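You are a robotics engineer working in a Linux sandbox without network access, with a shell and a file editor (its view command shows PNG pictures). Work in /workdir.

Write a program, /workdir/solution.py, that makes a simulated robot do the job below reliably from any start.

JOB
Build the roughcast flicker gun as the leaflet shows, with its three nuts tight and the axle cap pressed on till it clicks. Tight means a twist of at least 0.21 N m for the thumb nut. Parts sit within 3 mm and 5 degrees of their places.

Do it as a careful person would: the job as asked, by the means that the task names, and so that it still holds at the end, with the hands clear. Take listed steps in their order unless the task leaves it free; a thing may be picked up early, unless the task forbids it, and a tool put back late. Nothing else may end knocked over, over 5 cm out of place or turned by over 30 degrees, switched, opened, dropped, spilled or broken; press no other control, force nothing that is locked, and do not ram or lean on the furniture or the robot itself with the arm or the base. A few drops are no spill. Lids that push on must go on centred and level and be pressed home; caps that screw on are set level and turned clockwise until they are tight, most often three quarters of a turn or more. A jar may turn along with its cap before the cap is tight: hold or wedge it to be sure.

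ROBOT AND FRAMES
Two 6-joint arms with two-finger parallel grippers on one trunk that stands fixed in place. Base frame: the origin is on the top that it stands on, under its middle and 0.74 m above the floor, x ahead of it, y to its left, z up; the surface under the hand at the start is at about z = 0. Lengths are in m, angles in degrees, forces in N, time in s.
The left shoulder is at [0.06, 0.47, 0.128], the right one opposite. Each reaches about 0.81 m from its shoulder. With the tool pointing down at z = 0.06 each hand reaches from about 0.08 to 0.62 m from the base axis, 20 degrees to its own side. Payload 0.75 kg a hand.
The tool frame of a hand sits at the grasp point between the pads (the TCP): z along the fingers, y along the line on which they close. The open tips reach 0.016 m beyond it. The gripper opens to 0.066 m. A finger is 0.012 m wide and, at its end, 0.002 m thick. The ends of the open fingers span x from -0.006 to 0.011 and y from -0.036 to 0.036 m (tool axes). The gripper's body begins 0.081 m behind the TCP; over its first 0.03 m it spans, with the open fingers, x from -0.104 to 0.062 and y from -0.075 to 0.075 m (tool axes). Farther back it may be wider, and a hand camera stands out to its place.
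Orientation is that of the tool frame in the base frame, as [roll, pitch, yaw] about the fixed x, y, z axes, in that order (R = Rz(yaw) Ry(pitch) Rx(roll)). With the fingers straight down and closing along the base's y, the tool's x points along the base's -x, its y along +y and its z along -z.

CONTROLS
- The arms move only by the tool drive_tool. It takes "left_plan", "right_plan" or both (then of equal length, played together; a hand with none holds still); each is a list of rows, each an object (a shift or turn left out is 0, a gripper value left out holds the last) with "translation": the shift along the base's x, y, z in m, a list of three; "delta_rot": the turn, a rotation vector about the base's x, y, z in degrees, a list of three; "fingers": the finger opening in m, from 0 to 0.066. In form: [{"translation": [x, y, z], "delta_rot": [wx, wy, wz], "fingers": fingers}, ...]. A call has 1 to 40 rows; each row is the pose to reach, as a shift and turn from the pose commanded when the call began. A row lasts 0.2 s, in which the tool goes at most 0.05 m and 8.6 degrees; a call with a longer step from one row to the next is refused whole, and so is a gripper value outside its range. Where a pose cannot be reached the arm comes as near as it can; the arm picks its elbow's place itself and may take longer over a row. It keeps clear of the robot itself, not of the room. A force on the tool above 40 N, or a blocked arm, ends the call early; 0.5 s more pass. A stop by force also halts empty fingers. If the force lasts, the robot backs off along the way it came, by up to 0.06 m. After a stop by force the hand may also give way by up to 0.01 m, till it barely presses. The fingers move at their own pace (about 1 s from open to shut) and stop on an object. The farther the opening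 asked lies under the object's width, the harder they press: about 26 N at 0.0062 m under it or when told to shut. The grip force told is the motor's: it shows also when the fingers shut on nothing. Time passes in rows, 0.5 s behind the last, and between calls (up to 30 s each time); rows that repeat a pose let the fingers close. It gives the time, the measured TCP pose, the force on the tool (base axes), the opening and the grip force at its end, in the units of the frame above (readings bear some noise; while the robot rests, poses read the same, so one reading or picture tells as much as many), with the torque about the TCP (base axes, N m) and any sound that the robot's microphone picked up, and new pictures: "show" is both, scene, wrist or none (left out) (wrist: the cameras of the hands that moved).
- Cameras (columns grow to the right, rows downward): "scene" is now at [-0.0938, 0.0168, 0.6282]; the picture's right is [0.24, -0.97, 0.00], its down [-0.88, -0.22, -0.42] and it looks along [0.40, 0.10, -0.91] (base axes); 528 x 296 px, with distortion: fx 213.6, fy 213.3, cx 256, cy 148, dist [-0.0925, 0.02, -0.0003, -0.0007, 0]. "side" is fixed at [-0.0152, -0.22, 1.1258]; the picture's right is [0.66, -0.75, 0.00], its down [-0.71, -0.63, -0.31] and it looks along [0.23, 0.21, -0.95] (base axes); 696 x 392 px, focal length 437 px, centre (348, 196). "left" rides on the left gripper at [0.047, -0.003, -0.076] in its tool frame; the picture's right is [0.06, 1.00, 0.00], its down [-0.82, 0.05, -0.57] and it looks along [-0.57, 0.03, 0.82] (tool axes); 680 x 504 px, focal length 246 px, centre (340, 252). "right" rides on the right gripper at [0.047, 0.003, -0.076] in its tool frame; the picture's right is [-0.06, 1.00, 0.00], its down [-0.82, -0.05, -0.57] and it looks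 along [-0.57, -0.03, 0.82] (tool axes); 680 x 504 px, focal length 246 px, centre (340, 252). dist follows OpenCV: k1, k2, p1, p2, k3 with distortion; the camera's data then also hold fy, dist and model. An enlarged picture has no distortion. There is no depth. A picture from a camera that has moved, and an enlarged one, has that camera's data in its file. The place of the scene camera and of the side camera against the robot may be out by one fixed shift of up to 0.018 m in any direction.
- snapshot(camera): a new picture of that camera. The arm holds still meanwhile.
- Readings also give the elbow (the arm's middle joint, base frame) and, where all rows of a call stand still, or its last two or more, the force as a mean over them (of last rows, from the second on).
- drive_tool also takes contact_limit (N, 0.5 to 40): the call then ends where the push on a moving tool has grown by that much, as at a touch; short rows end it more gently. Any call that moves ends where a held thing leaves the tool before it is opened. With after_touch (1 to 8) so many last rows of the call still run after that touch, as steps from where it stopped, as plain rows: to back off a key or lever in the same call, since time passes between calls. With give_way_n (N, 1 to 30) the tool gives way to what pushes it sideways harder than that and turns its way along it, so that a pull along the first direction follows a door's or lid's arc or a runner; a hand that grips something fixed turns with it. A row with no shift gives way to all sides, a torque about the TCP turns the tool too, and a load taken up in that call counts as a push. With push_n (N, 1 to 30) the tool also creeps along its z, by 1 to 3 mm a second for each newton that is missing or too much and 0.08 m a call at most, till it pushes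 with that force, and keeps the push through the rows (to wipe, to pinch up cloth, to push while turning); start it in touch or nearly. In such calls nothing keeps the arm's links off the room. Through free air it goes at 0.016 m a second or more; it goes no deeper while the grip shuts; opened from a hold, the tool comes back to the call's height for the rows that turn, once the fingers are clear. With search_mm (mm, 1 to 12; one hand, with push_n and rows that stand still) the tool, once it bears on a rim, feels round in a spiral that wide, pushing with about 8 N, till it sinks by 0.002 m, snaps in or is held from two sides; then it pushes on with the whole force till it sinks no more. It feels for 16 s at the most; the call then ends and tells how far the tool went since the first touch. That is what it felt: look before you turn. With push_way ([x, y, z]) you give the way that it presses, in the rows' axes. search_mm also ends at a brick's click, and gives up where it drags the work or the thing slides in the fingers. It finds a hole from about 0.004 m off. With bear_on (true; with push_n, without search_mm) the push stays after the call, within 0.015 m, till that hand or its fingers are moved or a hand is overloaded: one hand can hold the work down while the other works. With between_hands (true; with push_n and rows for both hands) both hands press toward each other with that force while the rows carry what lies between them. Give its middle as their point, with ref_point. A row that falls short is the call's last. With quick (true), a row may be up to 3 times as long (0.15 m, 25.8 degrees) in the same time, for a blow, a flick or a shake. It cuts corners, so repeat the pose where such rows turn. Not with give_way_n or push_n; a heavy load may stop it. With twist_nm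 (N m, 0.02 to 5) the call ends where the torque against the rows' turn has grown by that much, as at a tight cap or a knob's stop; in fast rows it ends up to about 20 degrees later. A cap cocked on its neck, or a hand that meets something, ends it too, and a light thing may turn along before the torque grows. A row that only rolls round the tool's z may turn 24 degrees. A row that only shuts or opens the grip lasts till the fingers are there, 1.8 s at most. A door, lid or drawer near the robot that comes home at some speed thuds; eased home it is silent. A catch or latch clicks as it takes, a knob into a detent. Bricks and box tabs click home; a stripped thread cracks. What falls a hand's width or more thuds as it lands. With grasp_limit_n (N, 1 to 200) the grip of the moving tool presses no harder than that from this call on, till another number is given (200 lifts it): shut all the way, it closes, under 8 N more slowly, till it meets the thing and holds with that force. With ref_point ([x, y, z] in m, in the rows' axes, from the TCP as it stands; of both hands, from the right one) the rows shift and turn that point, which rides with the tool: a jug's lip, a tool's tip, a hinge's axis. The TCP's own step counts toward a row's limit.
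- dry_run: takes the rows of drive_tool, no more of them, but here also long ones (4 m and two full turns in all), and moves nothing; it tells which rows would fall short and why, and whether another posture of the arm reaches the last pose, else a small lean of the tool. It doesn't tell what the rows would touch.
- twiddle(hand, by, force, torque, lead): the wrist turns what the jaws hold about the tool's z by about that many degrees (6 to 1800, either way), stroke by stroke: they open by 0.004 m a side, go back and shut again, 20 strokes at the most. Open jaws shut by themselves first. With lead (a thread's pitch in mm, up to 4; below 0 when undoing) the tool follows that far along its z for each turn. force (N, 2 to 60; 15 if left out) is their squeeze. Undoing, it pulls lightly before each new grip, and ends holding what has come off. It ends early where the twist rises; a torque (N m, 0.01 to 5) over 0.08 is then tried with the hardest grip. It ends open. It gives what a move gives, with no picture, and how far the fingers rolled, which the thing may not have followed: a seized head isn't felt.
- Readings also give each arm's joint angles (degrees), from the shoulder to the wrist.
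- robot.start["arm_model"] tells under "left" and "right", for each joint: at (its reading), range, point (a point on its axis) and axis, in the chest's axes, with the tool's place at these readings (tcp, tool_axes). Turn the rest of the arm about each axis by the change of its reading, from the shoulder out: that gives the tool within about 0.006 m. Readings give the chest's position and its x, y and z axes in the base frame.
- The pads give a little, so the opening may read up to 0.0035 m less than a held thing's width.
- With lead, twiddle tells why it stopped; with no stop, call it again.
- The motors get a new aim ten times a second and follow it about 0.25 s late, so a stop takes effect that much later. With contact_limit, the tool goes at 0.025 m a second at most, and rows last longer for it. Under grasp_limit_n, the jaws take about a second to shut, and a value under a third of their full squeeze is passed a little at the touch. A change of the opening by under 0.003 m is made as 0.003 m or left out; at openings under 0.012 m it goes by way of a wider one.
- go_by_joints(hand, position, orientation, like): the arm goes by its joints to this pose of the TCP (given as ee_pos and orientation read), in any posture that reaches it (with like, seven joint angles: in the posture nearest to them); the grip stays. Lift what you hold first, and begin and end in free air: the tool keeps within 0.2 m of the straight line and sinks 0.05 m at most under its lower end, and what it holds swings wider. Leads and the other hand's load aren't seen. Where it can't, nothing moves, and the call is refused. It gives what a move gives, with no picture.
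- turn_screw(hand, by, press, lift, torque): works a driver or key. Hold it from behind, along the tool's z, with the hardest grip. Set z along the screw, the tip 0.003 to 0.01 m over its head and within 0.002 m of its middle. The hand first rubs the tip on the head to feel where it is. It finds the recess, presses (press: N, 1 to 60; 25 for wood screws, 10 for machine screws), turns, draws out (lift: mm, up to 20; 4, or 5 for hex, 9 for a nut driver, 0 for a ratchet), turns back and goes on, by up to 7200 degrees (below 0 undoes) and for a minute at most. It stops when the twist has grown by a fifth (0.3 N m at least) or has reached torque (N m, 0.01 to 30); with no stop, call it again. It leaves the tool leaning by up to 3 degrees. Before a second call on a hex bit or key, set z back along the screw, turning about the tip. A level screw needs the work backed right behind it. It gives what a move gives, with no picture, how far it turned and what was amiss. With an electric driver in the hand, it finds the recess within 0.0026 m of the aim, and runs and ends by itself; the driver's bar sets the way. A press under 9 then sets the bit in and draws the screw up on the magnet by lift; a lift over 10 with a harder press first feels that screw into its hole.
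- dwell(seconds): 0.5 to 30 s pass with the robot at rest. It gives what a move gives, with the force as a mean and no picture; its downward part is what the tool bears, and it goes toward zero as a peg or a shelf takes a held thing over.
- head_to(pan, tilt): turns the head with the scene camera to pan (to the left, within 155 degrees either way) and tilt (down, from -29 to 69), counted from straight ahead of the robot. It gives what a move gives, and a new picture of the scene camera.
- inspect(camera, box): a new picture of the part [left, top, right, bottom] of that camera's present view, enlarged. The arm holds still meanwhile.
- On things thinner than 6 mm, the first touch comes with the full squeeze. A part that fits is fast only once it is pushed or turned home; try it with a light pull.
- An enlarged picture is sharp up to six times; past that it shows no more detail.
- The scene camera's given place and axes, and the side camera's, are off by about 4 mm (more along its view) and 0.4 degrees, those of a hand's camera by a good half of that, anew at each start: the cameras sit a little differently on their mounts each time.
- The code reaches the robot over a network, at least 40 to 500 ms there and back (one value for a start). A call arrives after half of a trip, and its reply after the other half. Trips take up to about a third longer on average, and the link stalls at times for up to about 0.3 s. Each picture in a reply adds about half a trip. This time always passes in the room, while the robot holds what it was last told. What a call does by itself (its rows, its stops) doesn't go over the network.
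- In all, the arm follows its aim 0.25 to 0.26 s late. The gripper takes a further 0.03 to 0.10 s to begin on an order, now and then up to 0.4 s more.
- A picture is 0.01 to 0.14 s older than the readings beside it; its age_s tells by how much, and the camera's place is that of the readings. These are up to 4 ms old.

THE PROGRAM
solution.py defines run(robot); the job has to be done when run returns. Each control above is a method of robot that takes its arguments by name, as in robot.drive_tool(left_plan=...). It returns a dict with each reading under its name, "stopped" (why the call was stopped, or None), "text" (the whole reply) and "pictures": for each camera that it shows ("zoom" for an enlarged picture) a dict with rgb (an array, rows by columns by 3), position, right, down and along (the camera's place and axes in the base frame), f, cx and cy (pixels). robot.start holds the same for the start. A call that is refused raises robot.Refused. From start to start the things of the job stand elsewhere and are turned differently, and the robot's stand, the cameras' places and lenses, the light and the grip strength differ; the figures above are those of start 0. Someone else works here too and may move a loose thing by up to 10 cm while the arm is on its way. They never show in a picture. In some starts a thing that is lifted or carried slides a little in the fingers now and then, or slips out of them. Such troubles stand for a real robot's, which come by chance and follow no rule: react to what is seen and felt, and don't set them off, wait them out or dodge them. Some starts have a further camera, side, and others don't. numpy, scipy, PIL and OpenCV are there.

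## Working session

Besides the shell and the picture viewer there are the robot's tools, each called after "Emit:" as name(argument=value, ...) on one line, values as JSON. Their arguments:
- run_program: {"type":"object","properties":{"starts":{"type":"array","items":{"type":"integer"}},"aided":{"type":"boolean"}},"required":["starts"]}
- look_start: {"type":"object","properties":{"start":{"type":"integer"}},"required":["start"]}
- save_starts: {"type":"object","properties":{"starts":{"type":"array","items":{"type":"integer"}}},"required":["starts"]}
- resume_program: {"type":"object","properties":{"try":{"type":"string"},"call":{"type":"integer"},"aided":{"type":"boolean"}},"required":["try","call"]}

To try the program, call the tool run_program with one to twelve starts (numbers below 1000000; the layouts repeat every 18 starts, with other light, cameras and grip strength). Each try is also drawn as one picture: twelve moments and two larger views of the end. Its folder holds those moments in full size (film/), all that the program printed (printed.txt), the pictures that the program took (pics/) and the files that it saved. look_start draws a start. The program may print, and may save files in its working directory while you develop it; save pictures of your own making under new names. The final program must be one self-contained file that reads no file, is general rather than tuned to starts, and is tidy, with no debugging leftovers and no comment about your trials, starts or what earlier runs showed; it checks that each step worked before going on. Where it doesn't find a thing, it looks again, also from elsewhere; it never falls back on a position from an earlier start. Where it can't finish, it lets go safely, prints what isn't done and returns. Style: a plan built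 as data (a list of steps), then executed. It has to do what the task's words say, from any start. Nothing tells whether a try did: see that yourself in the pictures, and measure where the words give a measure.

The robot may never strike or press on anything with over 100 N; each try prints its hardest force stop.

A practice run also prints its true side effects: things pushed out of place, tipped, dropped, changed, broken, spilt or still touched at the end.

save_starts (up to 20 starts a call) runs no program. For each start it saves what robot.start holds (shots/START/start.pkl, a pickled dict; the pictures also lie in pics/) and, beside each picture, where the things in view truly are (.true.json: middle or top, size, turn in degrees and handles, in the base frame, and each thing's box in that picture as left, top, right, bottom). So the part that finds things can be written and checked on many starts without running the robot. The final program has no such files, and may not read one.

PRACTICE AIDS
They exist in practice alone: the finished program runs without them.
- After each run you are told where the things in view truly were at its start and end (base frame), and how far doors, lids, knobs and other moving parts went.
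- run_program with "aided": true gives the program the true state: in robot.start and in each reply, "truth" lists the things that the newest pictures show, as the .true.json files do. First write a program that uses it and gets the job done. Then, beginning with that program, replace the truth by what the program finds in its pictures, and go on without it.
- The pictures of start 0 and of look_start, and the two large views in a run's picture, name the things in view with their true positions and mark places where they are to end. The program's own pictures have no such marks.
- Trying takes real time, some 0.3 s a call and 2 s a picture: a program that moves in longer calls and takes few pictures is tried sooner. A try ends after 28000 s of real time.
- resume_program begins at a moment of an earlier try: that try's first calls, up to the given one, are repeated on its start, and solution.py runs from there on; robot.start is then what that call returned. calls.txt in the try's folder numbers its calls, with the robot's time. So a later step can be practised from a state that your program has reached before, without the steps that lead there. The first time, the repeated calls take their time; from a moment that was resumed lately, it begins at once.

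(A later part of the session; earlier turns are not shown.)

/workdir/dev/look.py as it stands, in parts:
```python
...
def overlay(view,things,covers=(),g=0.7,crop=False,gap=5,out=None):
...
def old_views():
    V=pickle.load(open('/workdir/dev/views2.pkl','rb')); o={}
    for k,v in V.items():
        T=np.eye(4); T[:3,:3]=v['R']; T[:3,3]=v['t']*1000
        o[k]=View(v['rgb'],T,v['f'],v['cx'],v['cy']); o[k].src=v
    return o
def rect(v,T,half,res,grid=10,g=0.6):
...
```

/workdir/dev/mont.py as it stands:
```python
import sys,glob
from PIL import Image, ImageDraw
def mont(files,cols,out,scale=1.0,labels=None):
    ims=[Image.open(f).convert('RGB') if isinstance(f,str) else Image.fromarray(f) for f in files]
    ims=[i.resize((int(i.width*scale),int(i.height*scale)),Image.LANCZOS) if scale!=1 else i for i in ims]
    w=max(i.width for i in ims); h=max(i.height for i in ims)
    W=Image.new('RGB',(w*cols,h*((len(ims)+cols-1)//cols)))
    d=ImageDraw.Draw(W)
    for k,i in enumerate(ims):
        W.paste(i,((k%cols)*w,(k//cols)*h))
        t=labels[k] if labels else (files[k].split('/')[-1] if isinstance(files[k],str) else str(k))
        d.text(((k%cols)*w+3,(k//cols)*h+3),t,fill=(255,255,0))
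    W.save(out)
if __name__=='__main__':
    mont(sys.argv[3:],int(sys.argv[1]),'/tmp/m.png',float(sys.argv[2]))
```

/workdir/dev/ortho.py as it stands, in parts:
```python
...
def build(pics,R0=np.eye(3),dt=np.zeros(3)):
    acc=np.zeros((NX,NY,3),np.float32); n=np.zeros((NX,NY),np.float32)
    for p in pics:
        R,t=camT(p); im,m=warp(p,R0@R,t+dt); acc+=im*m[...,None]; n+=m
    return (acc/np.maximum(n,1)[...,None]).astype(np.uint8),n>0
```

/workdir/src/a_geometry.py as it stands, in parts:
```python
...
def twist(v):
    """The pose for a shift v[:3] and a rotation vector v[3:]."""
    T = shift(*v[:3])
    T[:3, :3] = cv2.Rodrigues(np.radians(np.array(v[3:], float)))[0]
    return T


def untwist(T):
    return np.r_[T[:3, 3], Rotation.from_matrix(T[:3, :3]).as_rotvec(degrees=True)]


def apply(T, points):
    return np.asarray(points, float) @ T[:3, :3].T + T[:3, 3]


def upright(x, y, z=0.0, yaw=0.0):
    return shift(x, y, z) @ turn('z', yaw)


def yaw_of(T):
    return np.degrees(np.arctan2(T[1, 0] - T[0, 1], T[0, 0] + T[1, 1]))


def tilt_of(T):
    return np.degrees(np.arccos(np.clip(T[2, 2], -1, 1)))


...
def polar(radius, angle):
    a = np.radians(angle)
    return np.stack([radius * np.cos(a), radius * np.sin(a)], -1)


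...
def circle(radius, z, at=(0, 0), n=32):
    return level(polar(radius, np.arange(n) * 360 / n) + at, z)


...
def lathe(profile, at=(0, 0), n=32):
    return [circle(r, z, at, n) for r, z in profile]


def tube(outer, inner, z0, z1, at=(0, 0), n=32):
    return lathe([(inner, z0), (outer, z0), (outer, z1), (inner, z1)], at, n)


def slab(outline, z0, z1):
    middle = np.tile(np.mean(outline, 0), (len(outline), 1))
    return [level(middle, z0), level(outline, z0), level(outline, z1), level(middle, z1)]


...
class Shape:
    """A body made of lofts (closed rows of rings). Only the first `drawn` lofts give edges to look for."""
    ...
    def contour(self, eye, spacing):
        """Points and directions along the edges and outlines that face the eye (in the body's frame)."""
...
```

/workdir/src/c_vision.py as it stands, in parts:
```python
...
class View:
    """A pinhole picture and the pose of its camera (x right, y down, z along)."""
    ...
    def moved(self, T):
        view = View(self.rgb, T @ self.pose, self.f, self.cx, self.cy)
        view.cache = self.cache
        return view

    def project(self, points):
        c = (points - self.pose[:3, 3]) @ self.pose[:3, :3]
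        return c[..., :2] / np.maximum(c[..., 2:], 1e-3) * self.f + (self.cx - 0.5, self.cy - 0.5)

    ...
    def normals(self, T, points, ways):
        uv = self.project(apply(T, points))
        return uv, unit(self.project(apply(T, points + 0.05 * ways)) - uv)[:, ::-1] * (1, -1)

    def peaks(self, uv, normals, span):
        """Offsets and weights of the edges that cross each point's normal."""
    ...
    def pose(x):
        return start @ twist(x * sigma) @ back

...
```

View /tmp/m.png

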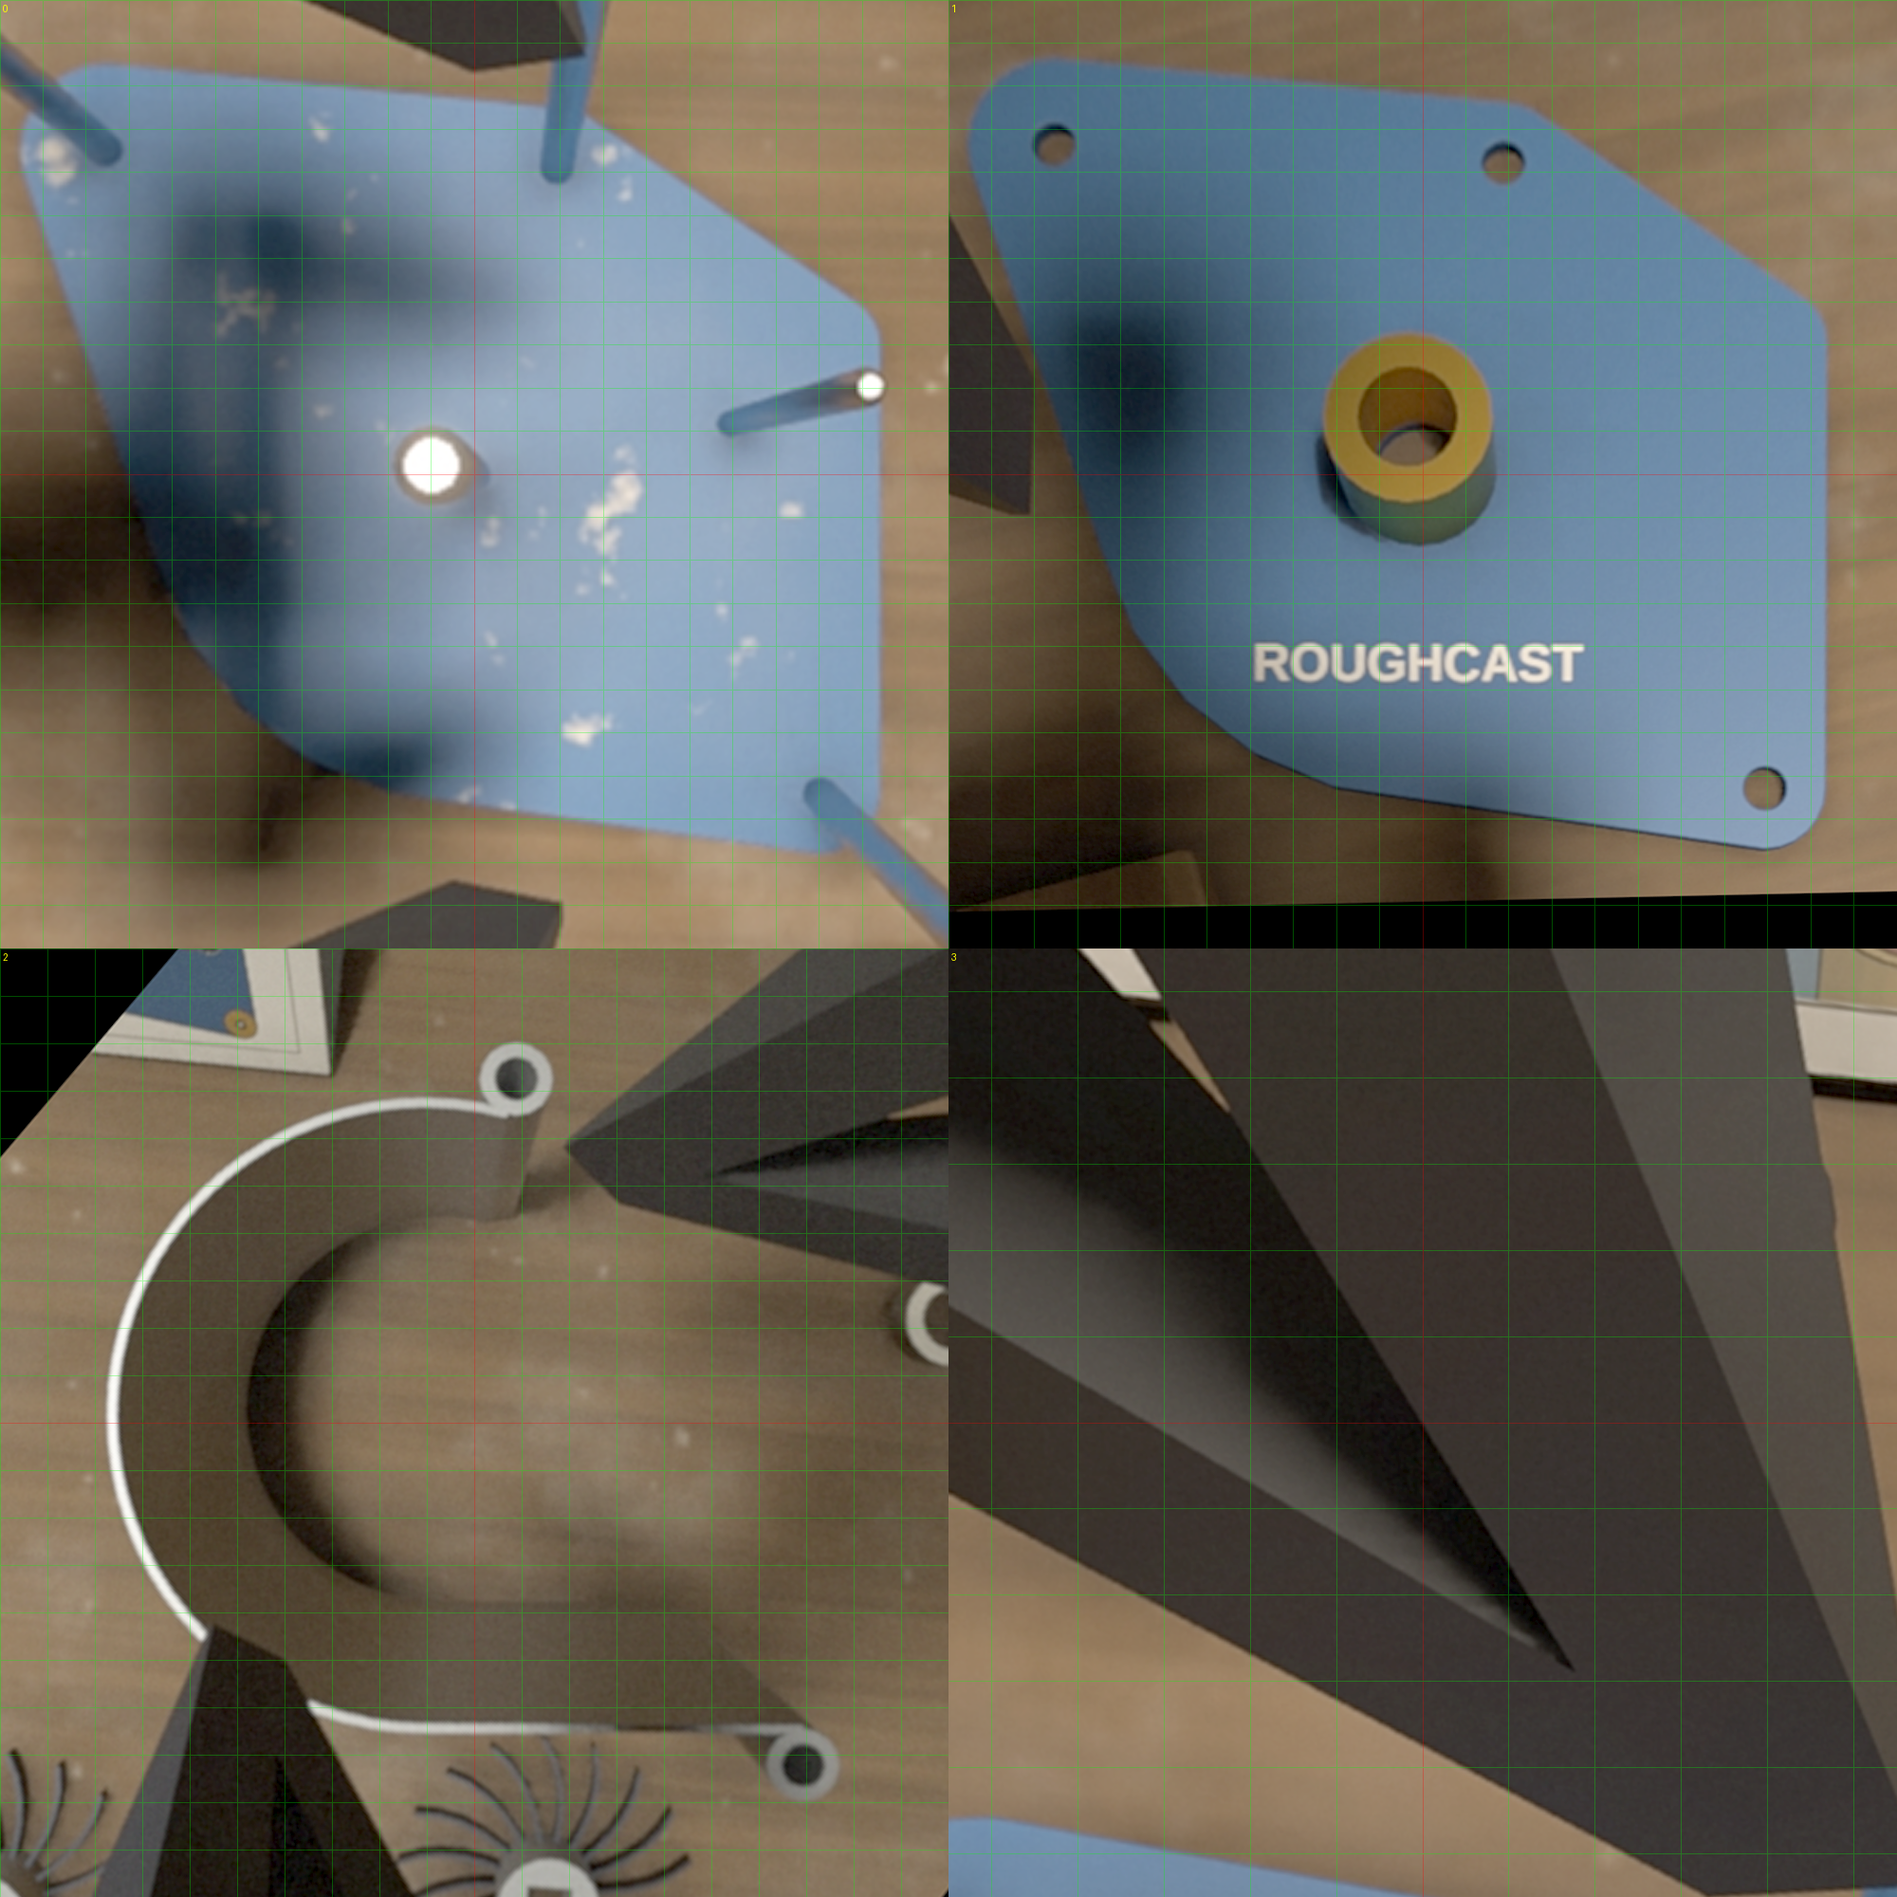

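```bash
cd /workdir; cat > /tmp/t1.py <<'EOF'
exec(open('/workdir/dev/look.py').read())
V=old_views()
M=np.eye(4); M[:3,:3]=Rotation.from_matrix([[0.0594,-0.8166,-0.5741],[0.9982,0.0486,0.0341],[0,-0.5751,0.8181]]).as_matrix(); M[:3,3]=[47.7,-3,-72.4]
ims=[]
for k in (66,69,72,76):
    o=V[k].src['other']; C=np.eye(4); C[:3,:3]=np.c_[o['right'],o['down'],o['along']]; C[:3,3]=np.array(o['position'])*1000
    T=C@inv(M); e=apply(inv(T),V[k].pose[:3,3]); print(k,e)
    if abs(e[0])>abs(e[1]): P=T@np.array([[0,0,-1,0],[1,0,0,0],[0,-1,0,-70],[0,0,0,1.]])
    else: P=T@np.array([[1,0,0,0],[0,0,1,0],[0,-1,0,-70],[0,0,0,1.]])
    ims.append(rect(V[k],P,130,0.27,g=0.4))
mont(ims,2,'/tmp/m.png')
EOF
python3 /tmp/t1.py
```

```text
66 [ 472.78 -142.52 -337.26]
69 [-233.97  290.28  -31.16]
72 [132.22 348.9  -37.35]
76 [ 234.07 -292.18  -44.1 ]
```

View /tmp/m.png

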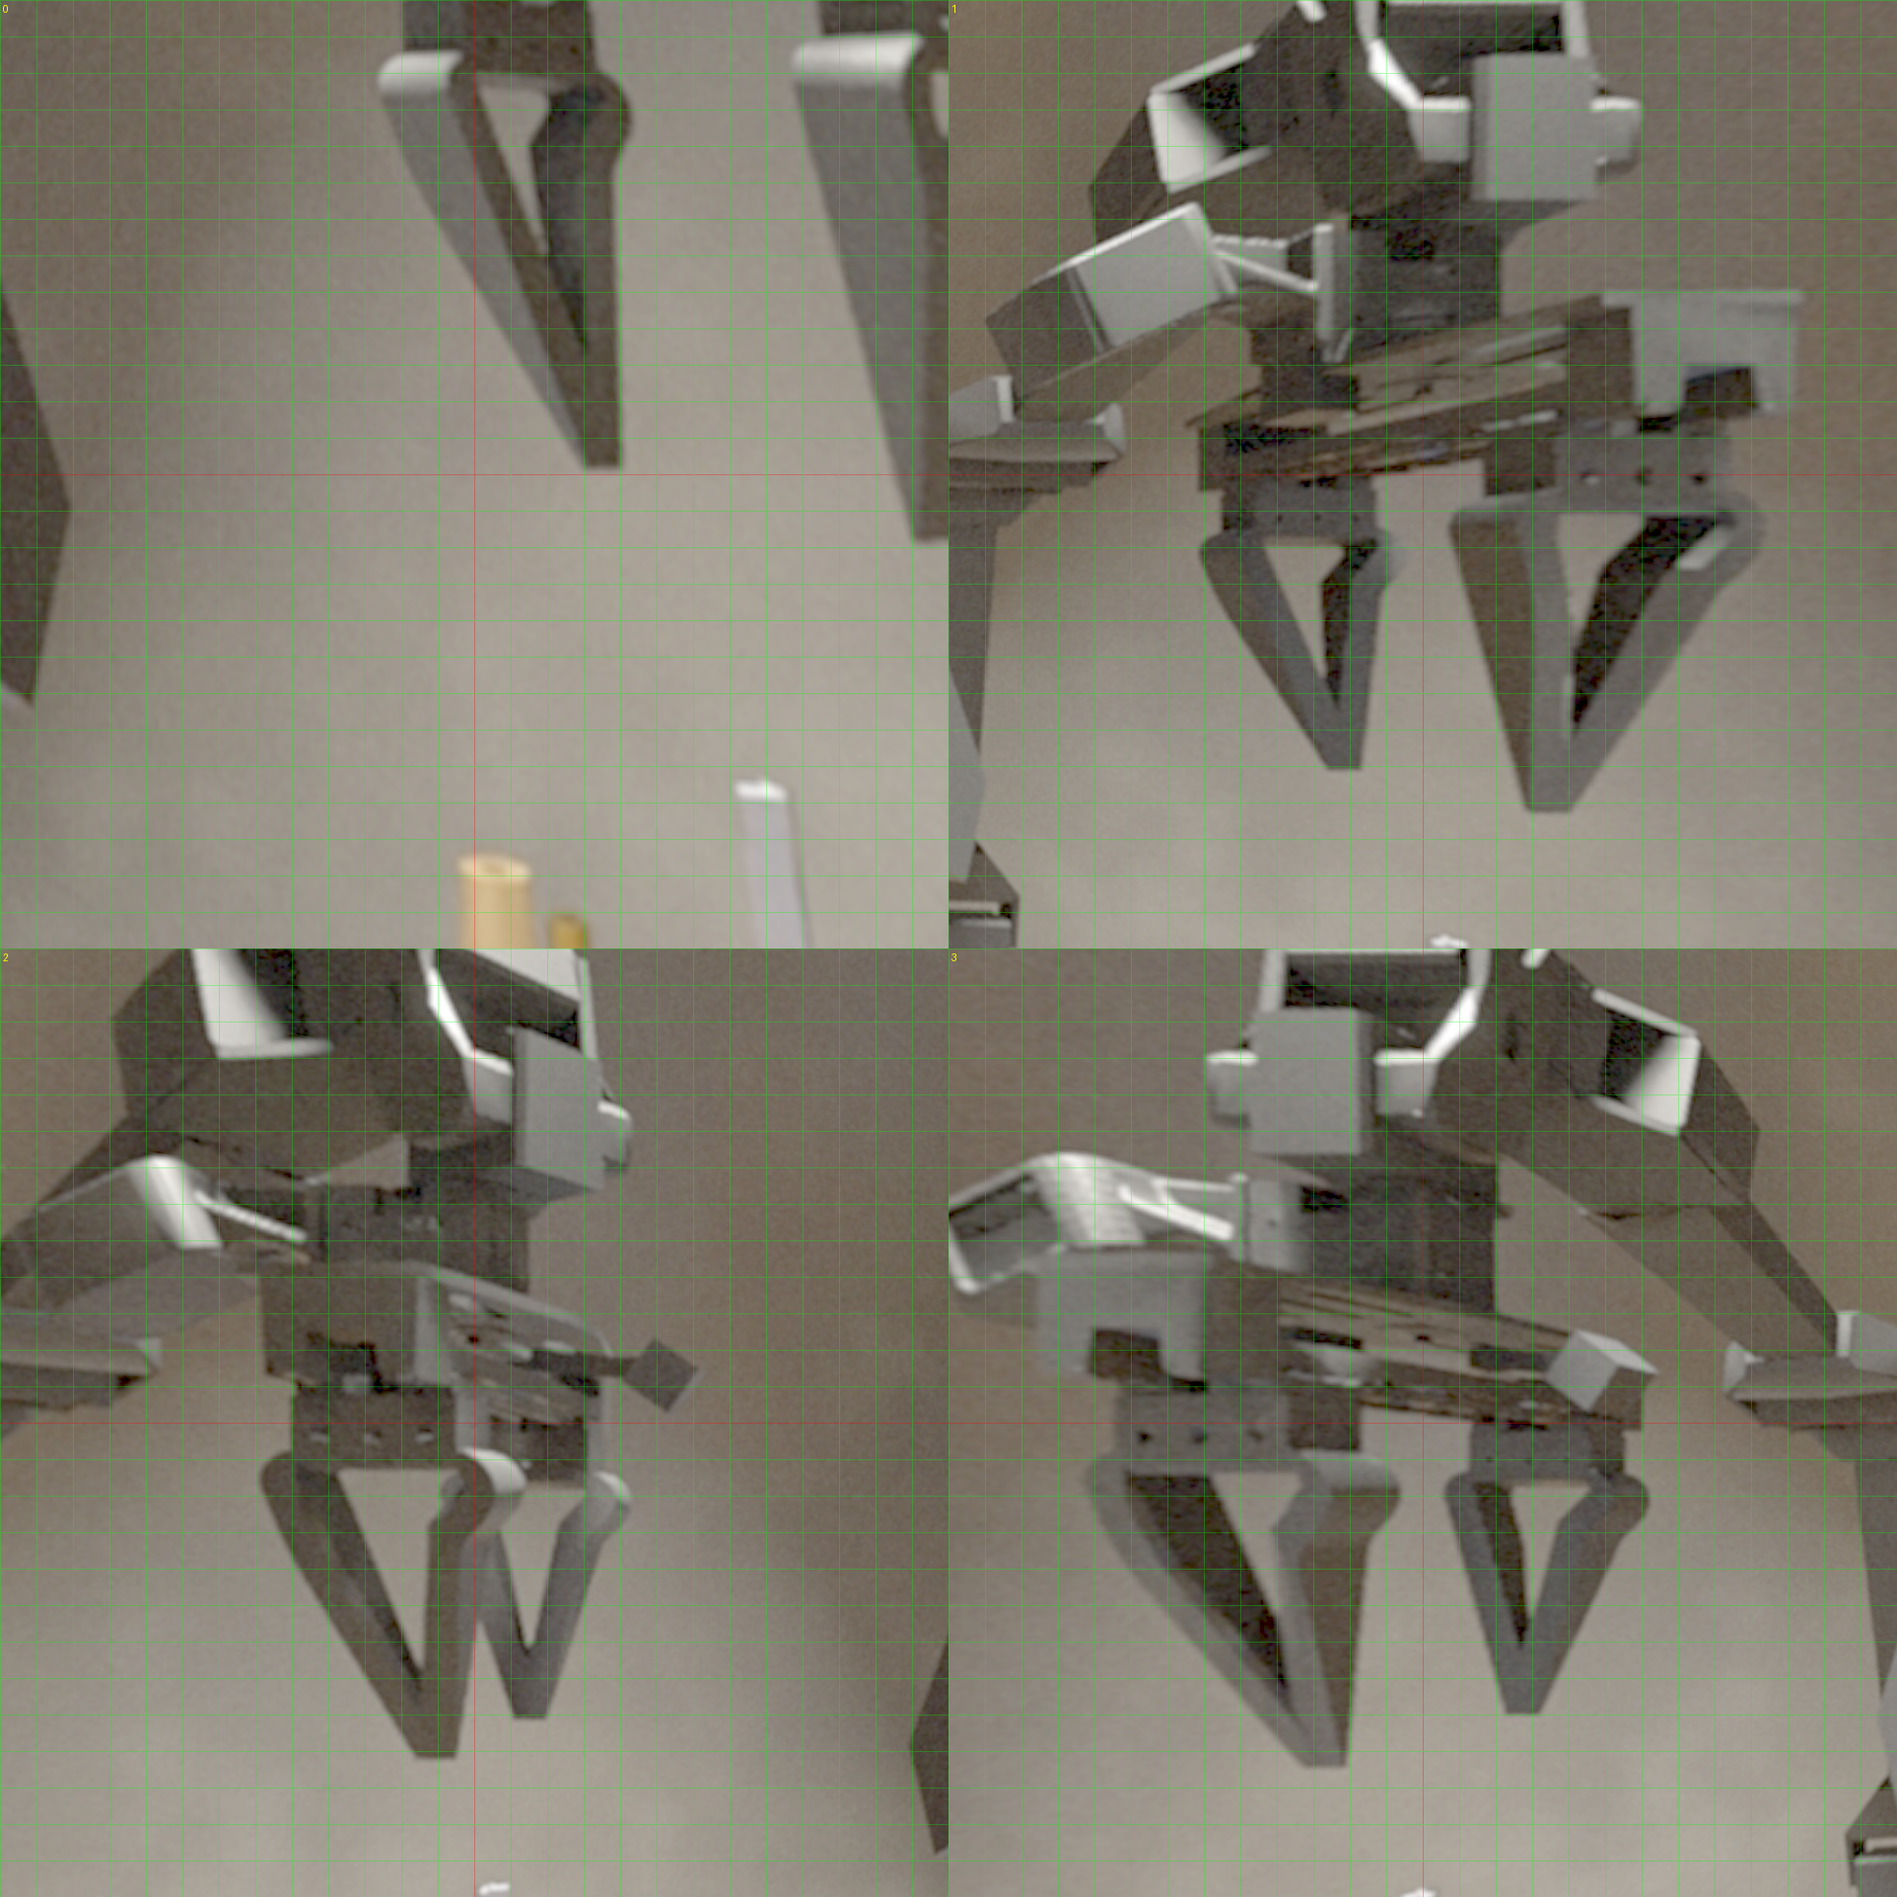

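```bash
cd /workdir; cat > dev/dims.py <<'EOF'
exec(open('/workdir/dev/look.py').read())
def fitdims(build,P,free,sets,iters=(10,7,5,4,3,3),sig=(3,3,1,.3,.3,3),camsig=(0.3,0.05),verbose=True,covers=lambda v:[]):
    """sets: list of (T,[views]) ; each view group gets a small camera correction"""
    P=dict(P); P0=dict(P); Ts=[s[0].copy() for s in sets]; T0=[T.copy() for T in Ts]
    groups={}
    for _,vs in sets:
        for v in vs: groups.setdefault(tuple(np.round(v.pose[:3,3]/8).astype(int)),len(groups))
    cam=np.zeros((len(groups),6)); nP=len(free); n=nP+6*len(sets)+6*len(groups)
    sg=np.r_[[2.]*nP,np.tile(sig,len(sets)),np.tile([camsig[0]]*3+[camsig[1]]*3,len(groups))]
    for span in iters:
        sh=build(P); alt=[build({**P,k:P[k]+0.02}) for k in free]
        J=[];PL=[];W=[];outv=[]
        for si,(_,vs) in enumerate(sets):
            T=Ts[si]
            for v0 in vs:
                gi=groups[tuple(np.round(v0.pose[:3,3]/8).astype(int))]
                v=v0.moved(v0.pose@twist(cam[gi])@inv(v0.pose)); outv.append((v,T))
                pts,ways=v.contour(sh,T,covers(v),4)
                if len(pts)<5: continue
                a,d=sh.ends[:,0],sh.ends[:,1]-sh.ends[:,0]
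                t=np.clip(((pts[:,None]-a)*d).sum(2)/(d*d).sum(1),0,1); dist=norm(a+t[...,None]*d-pts[:,None],axis=2); k=dist.argmin(1); t=t[np.arange(len(k)),k][:,None]
                uv,nm=v.normals(T,pts,ways); j=np.zeros((len(pts),n))
                for i,s in enumerate(alt):
                    assert s.ends.shape==sh.ends.shape,free[i]
                    j[:,i]=((v.project(apply(T,s.ends[k,0]*(1-t)+s.ends[k,1]*t))-uv)*nm).sum(1)/0.02
                for i,e in enumerate(np.eye(6)*0.01):
                    j[:,nP+6*si+i]=((v.project(apply(T@twist(e),pts))-uv)*nm).sum(1)/0.01
                    j[:,nP+6*len(sets)+6*gi+i]=((View(v.rgb,v.pose@twist(e),v.f,v.cx,v.cy).project(apply(T,pts))-uv)*nm).sum(1)/0.01
                pl,w=v.peaks(uv,nm,span); J.append(j);PL.append(pl);W.append(w)
        J=np.concatenate(J)*sg;PL=np.concatenate(PL);W=np.concatenate(W); ix=np.arange(len(J))
        x=np.r_[[P[k]-P0[k] for k in free],np.concatenate([untwist(inv(a)@b) for a,b in zip(T0,Ts)]),cam.ravel()]/sg; d=np.zeros(n)
        for width in np.geomspace(span/2,max(span/5,0.7),5):
            miss=PL-(J@d)[:,None]; w=W*np.exp(-.5*(miss/width)**2); k=w.argmax(1); w,miss=w[ix,k]*0.2/width**2,miss[ix,k]
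            H=J.T*w@J+np.eye(n); d+=np.linalg.solve(H,J.T@(w*miss)-x-d)
        d*=sg
        for i,k in enumerate(free): P[k]+=d[i]
        for si in range(len(sets)): Ts[si]=Ts[si]@twist(d[nP+6*si:][:6])
        cam+=d[nP+6*len(sets):].reshape(-1,6)
    sd=np.sqrt(np.diag(inv(H)))*sg
    if verbose:
        print({k:'%.2f±%.2f'%(P[k],sd[i]) for i,k in enumerate(free)})
        for T in Ts: print(' pose',T[:3,3],'yaw %.2f tilt %.2f'%(yaw_of(T),tilt_of(T)))
        print(' cam',abs(cam).max(0))
    return P,Ts,build(P),outv
def rounded(corners,n=24):
    pts=np.concatenate([circle(r,0,at,n)[:,:2] for at,r in corners]); return pts[ConvexHull(pts).vertices]
def outline(P):
    o=[]
    for at,r,a0,a1 in (((P['Ax'],P['Ay']),P['rA'],90,195),((0,0),P['r0'],210,255),((P['Cx'],P['Cy']),P['rC'],270,360),((P['Ex'],P['Ey']),P['rE'],0,60),((P['Bx'],P['By']),P['rB'],60,90)):
        o+=list(polar(r,np.arange(a0,a1+1,15))+at)
    return np.array(o)
def frame(P):
    L=[slab(outline(P),0,P['t']),lathe([(0,P['t']),(P['ra'],P['t']),(P['ra'],P['ha']-P['ca']),(P['ta'],P['ha']),(0,P['ha'])],n=16)]
    for k in 'ABC': L.append(lathe([(0,P['t']),(P['rr'],P['t']),(P['rr'],P['hr']-P['cr']),(P['tr'],P['hr']),(0,P['hr'])],(P[k+'x'],P[k+'y']),16))
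    L.append(lathe([(0,P['t']),(P['rd'],P['t']),(P['rd'],P['hd']-P['cd']),(P['td'],P['hd']),(0,P['hd'])],(P['Dx'],P['Dy']),16))
    return Shape(L)
PF=dict(Ax=-85,Ay=75,Bx=19.15,By=71.48,Cx=80,Cy=-73,Dx=59.2,Dy=12.2,Ex=80,Ey=30,rA=20,rB=14,rC=14,rE=14,r0=75,t=3,ra=4,ha=169,ca=2,ta=2.6,rr=4,hr=131,cr=1.5,tr=3,rd=3,hd=110,cd=1.5,td=2)
def plate(P):
    return Shape([slab(outline(P),0,P['t']),tube(P['ro'],P['ri'],P['t'],P['hb'],n=24)]+[lathe([(P['rh']+.5,P['t']+.01),(P['rh'],P['t']+.02),(P['rh'],0),(P['rh']+.5,0)],(P[k+'x'],P[k+'y']),16) for k in 'ABC'])
EOF
cat > /tmp/t1.py <<'EOF'
exec(open('/workdir/dev/dims.py').read())
V=old_views()
sh=frame(PF); t=time.time()
f=fit(sh,upright(339,29,0,-88),(3,3,1,.3,.3,3),[V[11]]); print(f.pose[:3,3],yaw_of(f.pose),f[1:],time.time()-t)
ks=[6,7,8,9,10,11,14,'c13','c14','c15','c17','c19','c22','c23','c34','c35','c36','c38','c43','c44','s3']
P,Ts,sh,ov=fitdims(frame,PF,list(PF),[(f.pose,[V[k] for k in ks])])
mont([overlay(v,[(sh,T)],crop=True) for v,T in ov[:7]+ov[12:14]],3,'/tmp/m.png')
g=fit(sh,Ts[0],(8,8,3,1,1,1),[V[21]]); print(g)
D=Ts[0]@inv(g.pose)
vs=[V[k].moved(D) for k in (16,17,18,19,20,21)]
P,Ts,sh,ov=fitdims(frame,P,list(PF),[(Ts[0],vs+[V[k] for k in ks])])
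mont([overlay(v,[(sh,T)],crop=True) for v,T in ov[:12]],3,'/tmp/m.png')
pickle.dump((P,Ts,D),open('/tmp/frame.pkl','wb'))
EOF
python3 /tmp/t1.py
```

```text
[338.35  29.31   1.38] -88.16096735281764 (np.float64(0.7552567064319903), np.float64(0.9961538461538461), array([0.13, 0.13, 0.33, 0.08, 0.08, 0.06])) 0.0632333755493164Traceback (most recent call last):
  File "/tmp/t1.py", line 6, in <module>
    P,Ts,sh,ov=fitdims(frame,PF,list(PF),[(f.pose,[V[k] for k in ks])])
               ~~~~~~~^^^^^^^^^^^^^^^^^^^^^^^^^^^^^^^^^^^^^^^^^^^^^^^^^
  File "<string>", line 24, in fitdims
AssertionError: rr
```

View /tmp/m.png

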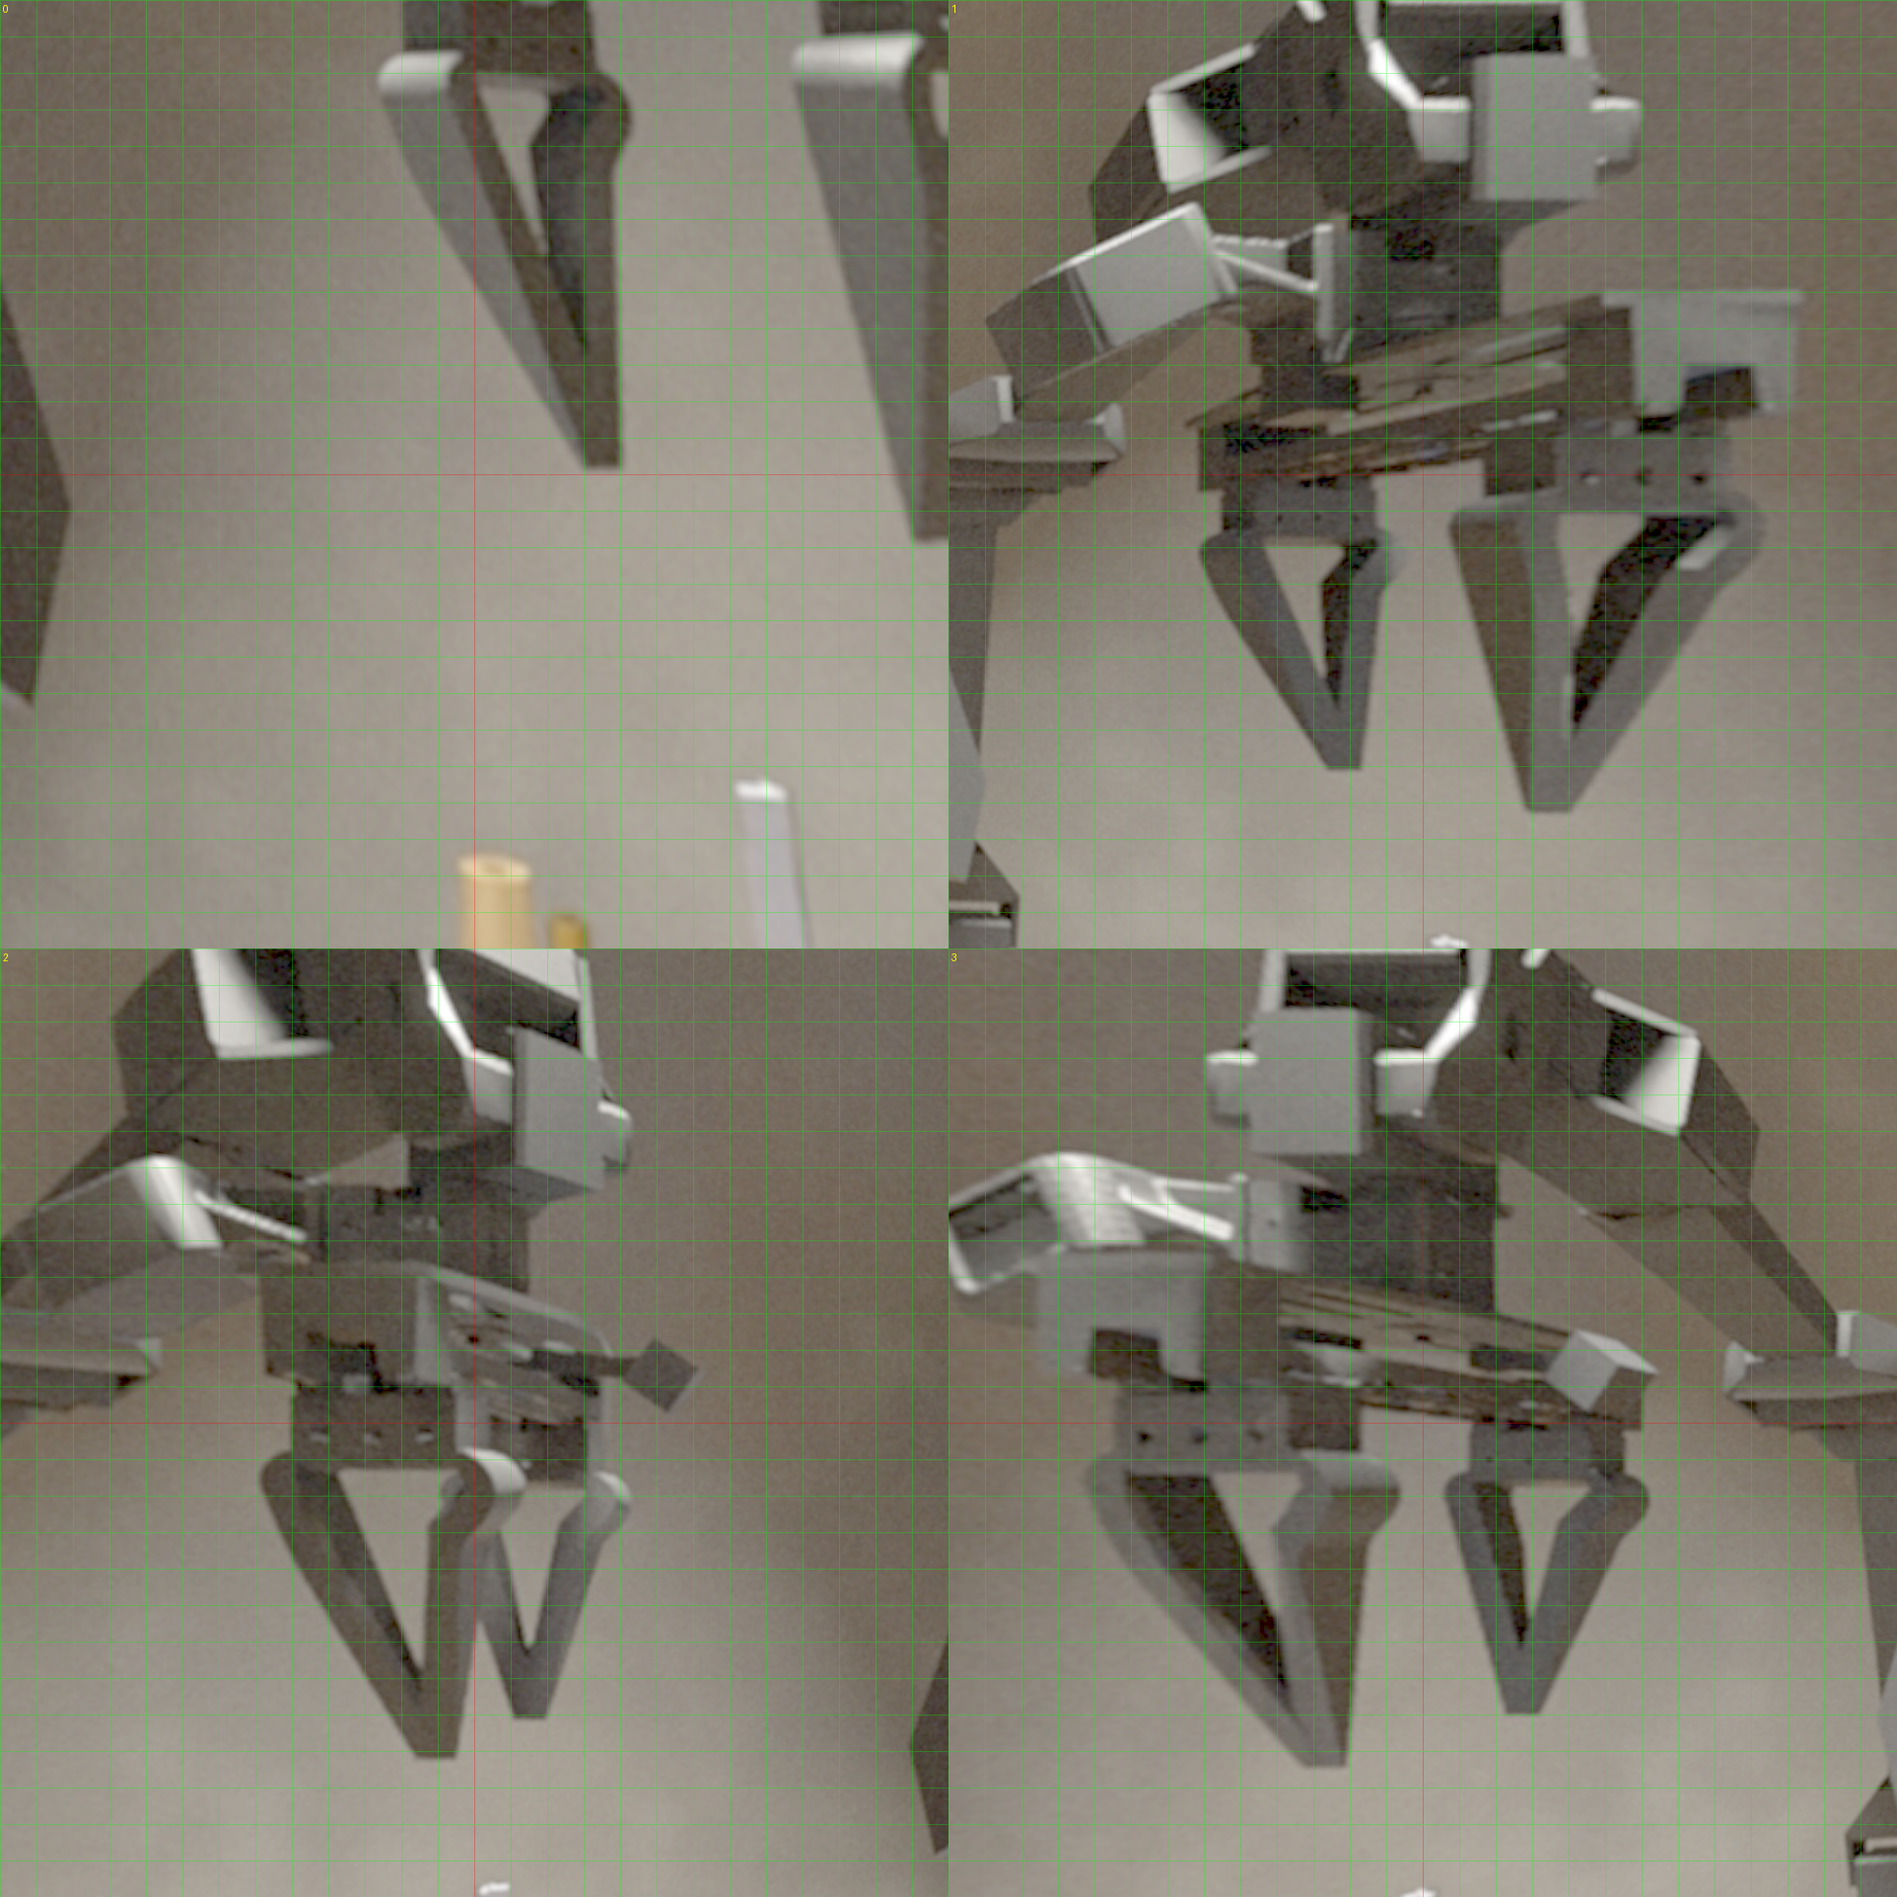

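```bash
cd /workdir; python3 - <<'EOF'
s=open('dev/dims.py').read()
s=s.replace("""        J=[];PL=[];W=[];outv=[]
""","""        for s in alt:
            if s.ends.shape!=sh.ends.shape:
                dd,ii=cKDTree(s.ends.reshape(-1,6)).query(sh.ends.reshape(-1,6)); s.ends=np.where(dd[:,None,None]<0.2,s.ends[ii],sh.ends)
        J=[];PL=[];W=[];outv=[]
""")
open('dev/dims.py','w').write(s)
EOF
rm /tmp/m.png; python3 /tmp/t1.py
```

```text
[338.35  29.31   1.38] -88.16096735281764 (np.float64(0.7552567064319903), np.float64(0.9961538461538461), array([0.13, 0.13, 0.33, 0.08, 0.08, 0.06])) 0.08335256576538086
{'Ax': '-86.07±0.36', 'Ay': '73.83±0.40', 'Bx': '17.96±0.34', 'By': '71.26±0.12', 'Cx': '80.90±0.34', 'Cy': '-72.42±0.38', 'Dx': '58.86±0.11', 'Dy': '12.85±0.28', 'Ex': '81.13±0.64', 'Ey': '30.90±0.51', 'rA': '19.92±0.08', 'rB': '13.81±0.07', 'rC': '13.88±0.08', 'rE': '12.30±0.64', 'r0': '75.97±0.08', 't': '0.78±0.42', 'ra': '3.87±0.03', 'ha': '168.72±0.65', 'ca': '1.32±0.71', 'ta': '2.51±0.03', 'rr': '3.97±0.01', 'hr': '132.08±0.41', 'cr': '1.81±1.69', 'tr': '4.06±0.02', 'rd': '2.98±0.03', 'hd': '111.65±0.49', 'cd': '4.32±0.42', 'td': '1.58±0.05'}
 pose [338.76  29.12   3.64] yaw -88.86 tilt 0.05
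 cam [0.08 0.09 0.47 0.03 0.01 0.02]
Fit(pose=array([[  0.01,   1.  ,   0.  , 337.47],
       [ -1.  ,   0.01,   0.01,  27.08],
       [  0.01,  -0.  ,   1.  ,   3.64],
       [  0.  ,   0.  ,   0.  ,   1.  ]]), score=np.float64(0.6976389608279845), seen=np.float64(0.9840073236174572), spread=array([0.18, 0.18, 0.31, 0.15, 0.16, 0.13]))
{'Ax': '-86.61±0.32', 'Ay': '73.07±0.36', 'Bx': '17.37±0.30', 'By': '71.35±0.10', 'Cx': '81.46±0.30', 'Cy': '-71.70±0.35', 'Dx': '58.64±0.09', 'Dy': '13.34±0.25', 'Ex': '81.24±0.61', 'Ey': '31.77±0.48', 'rA': '19.99±0.06', 'rB': '13.85±0.06', 'rC': '13.93±0.06', 'rE': '11.93±0.62', 'r0': '76.00±0.07', 't': '0.39±0.16', 'ra': '4.02±0.01', 'ha': '166.09±0.22', 'ca': '0.13±0.15', 'ta': '2.21±1.95', 'rr': '3.96±0.01', 'hr': '131.80±0.17', 'cr': '2.17±1.60', 'tr': '4.06±0.02', 'rd': '2.99±0.02', 'hd': '111.72±0.22', 'cd': '4.57±0.58', 'td': '1.57±0.04'}
 pose [338.74  29.1    4.06] yaw -89.32 tilt 0.06
 cam [0.16 0.09 0.52 0.03 0.03 0.03]
```

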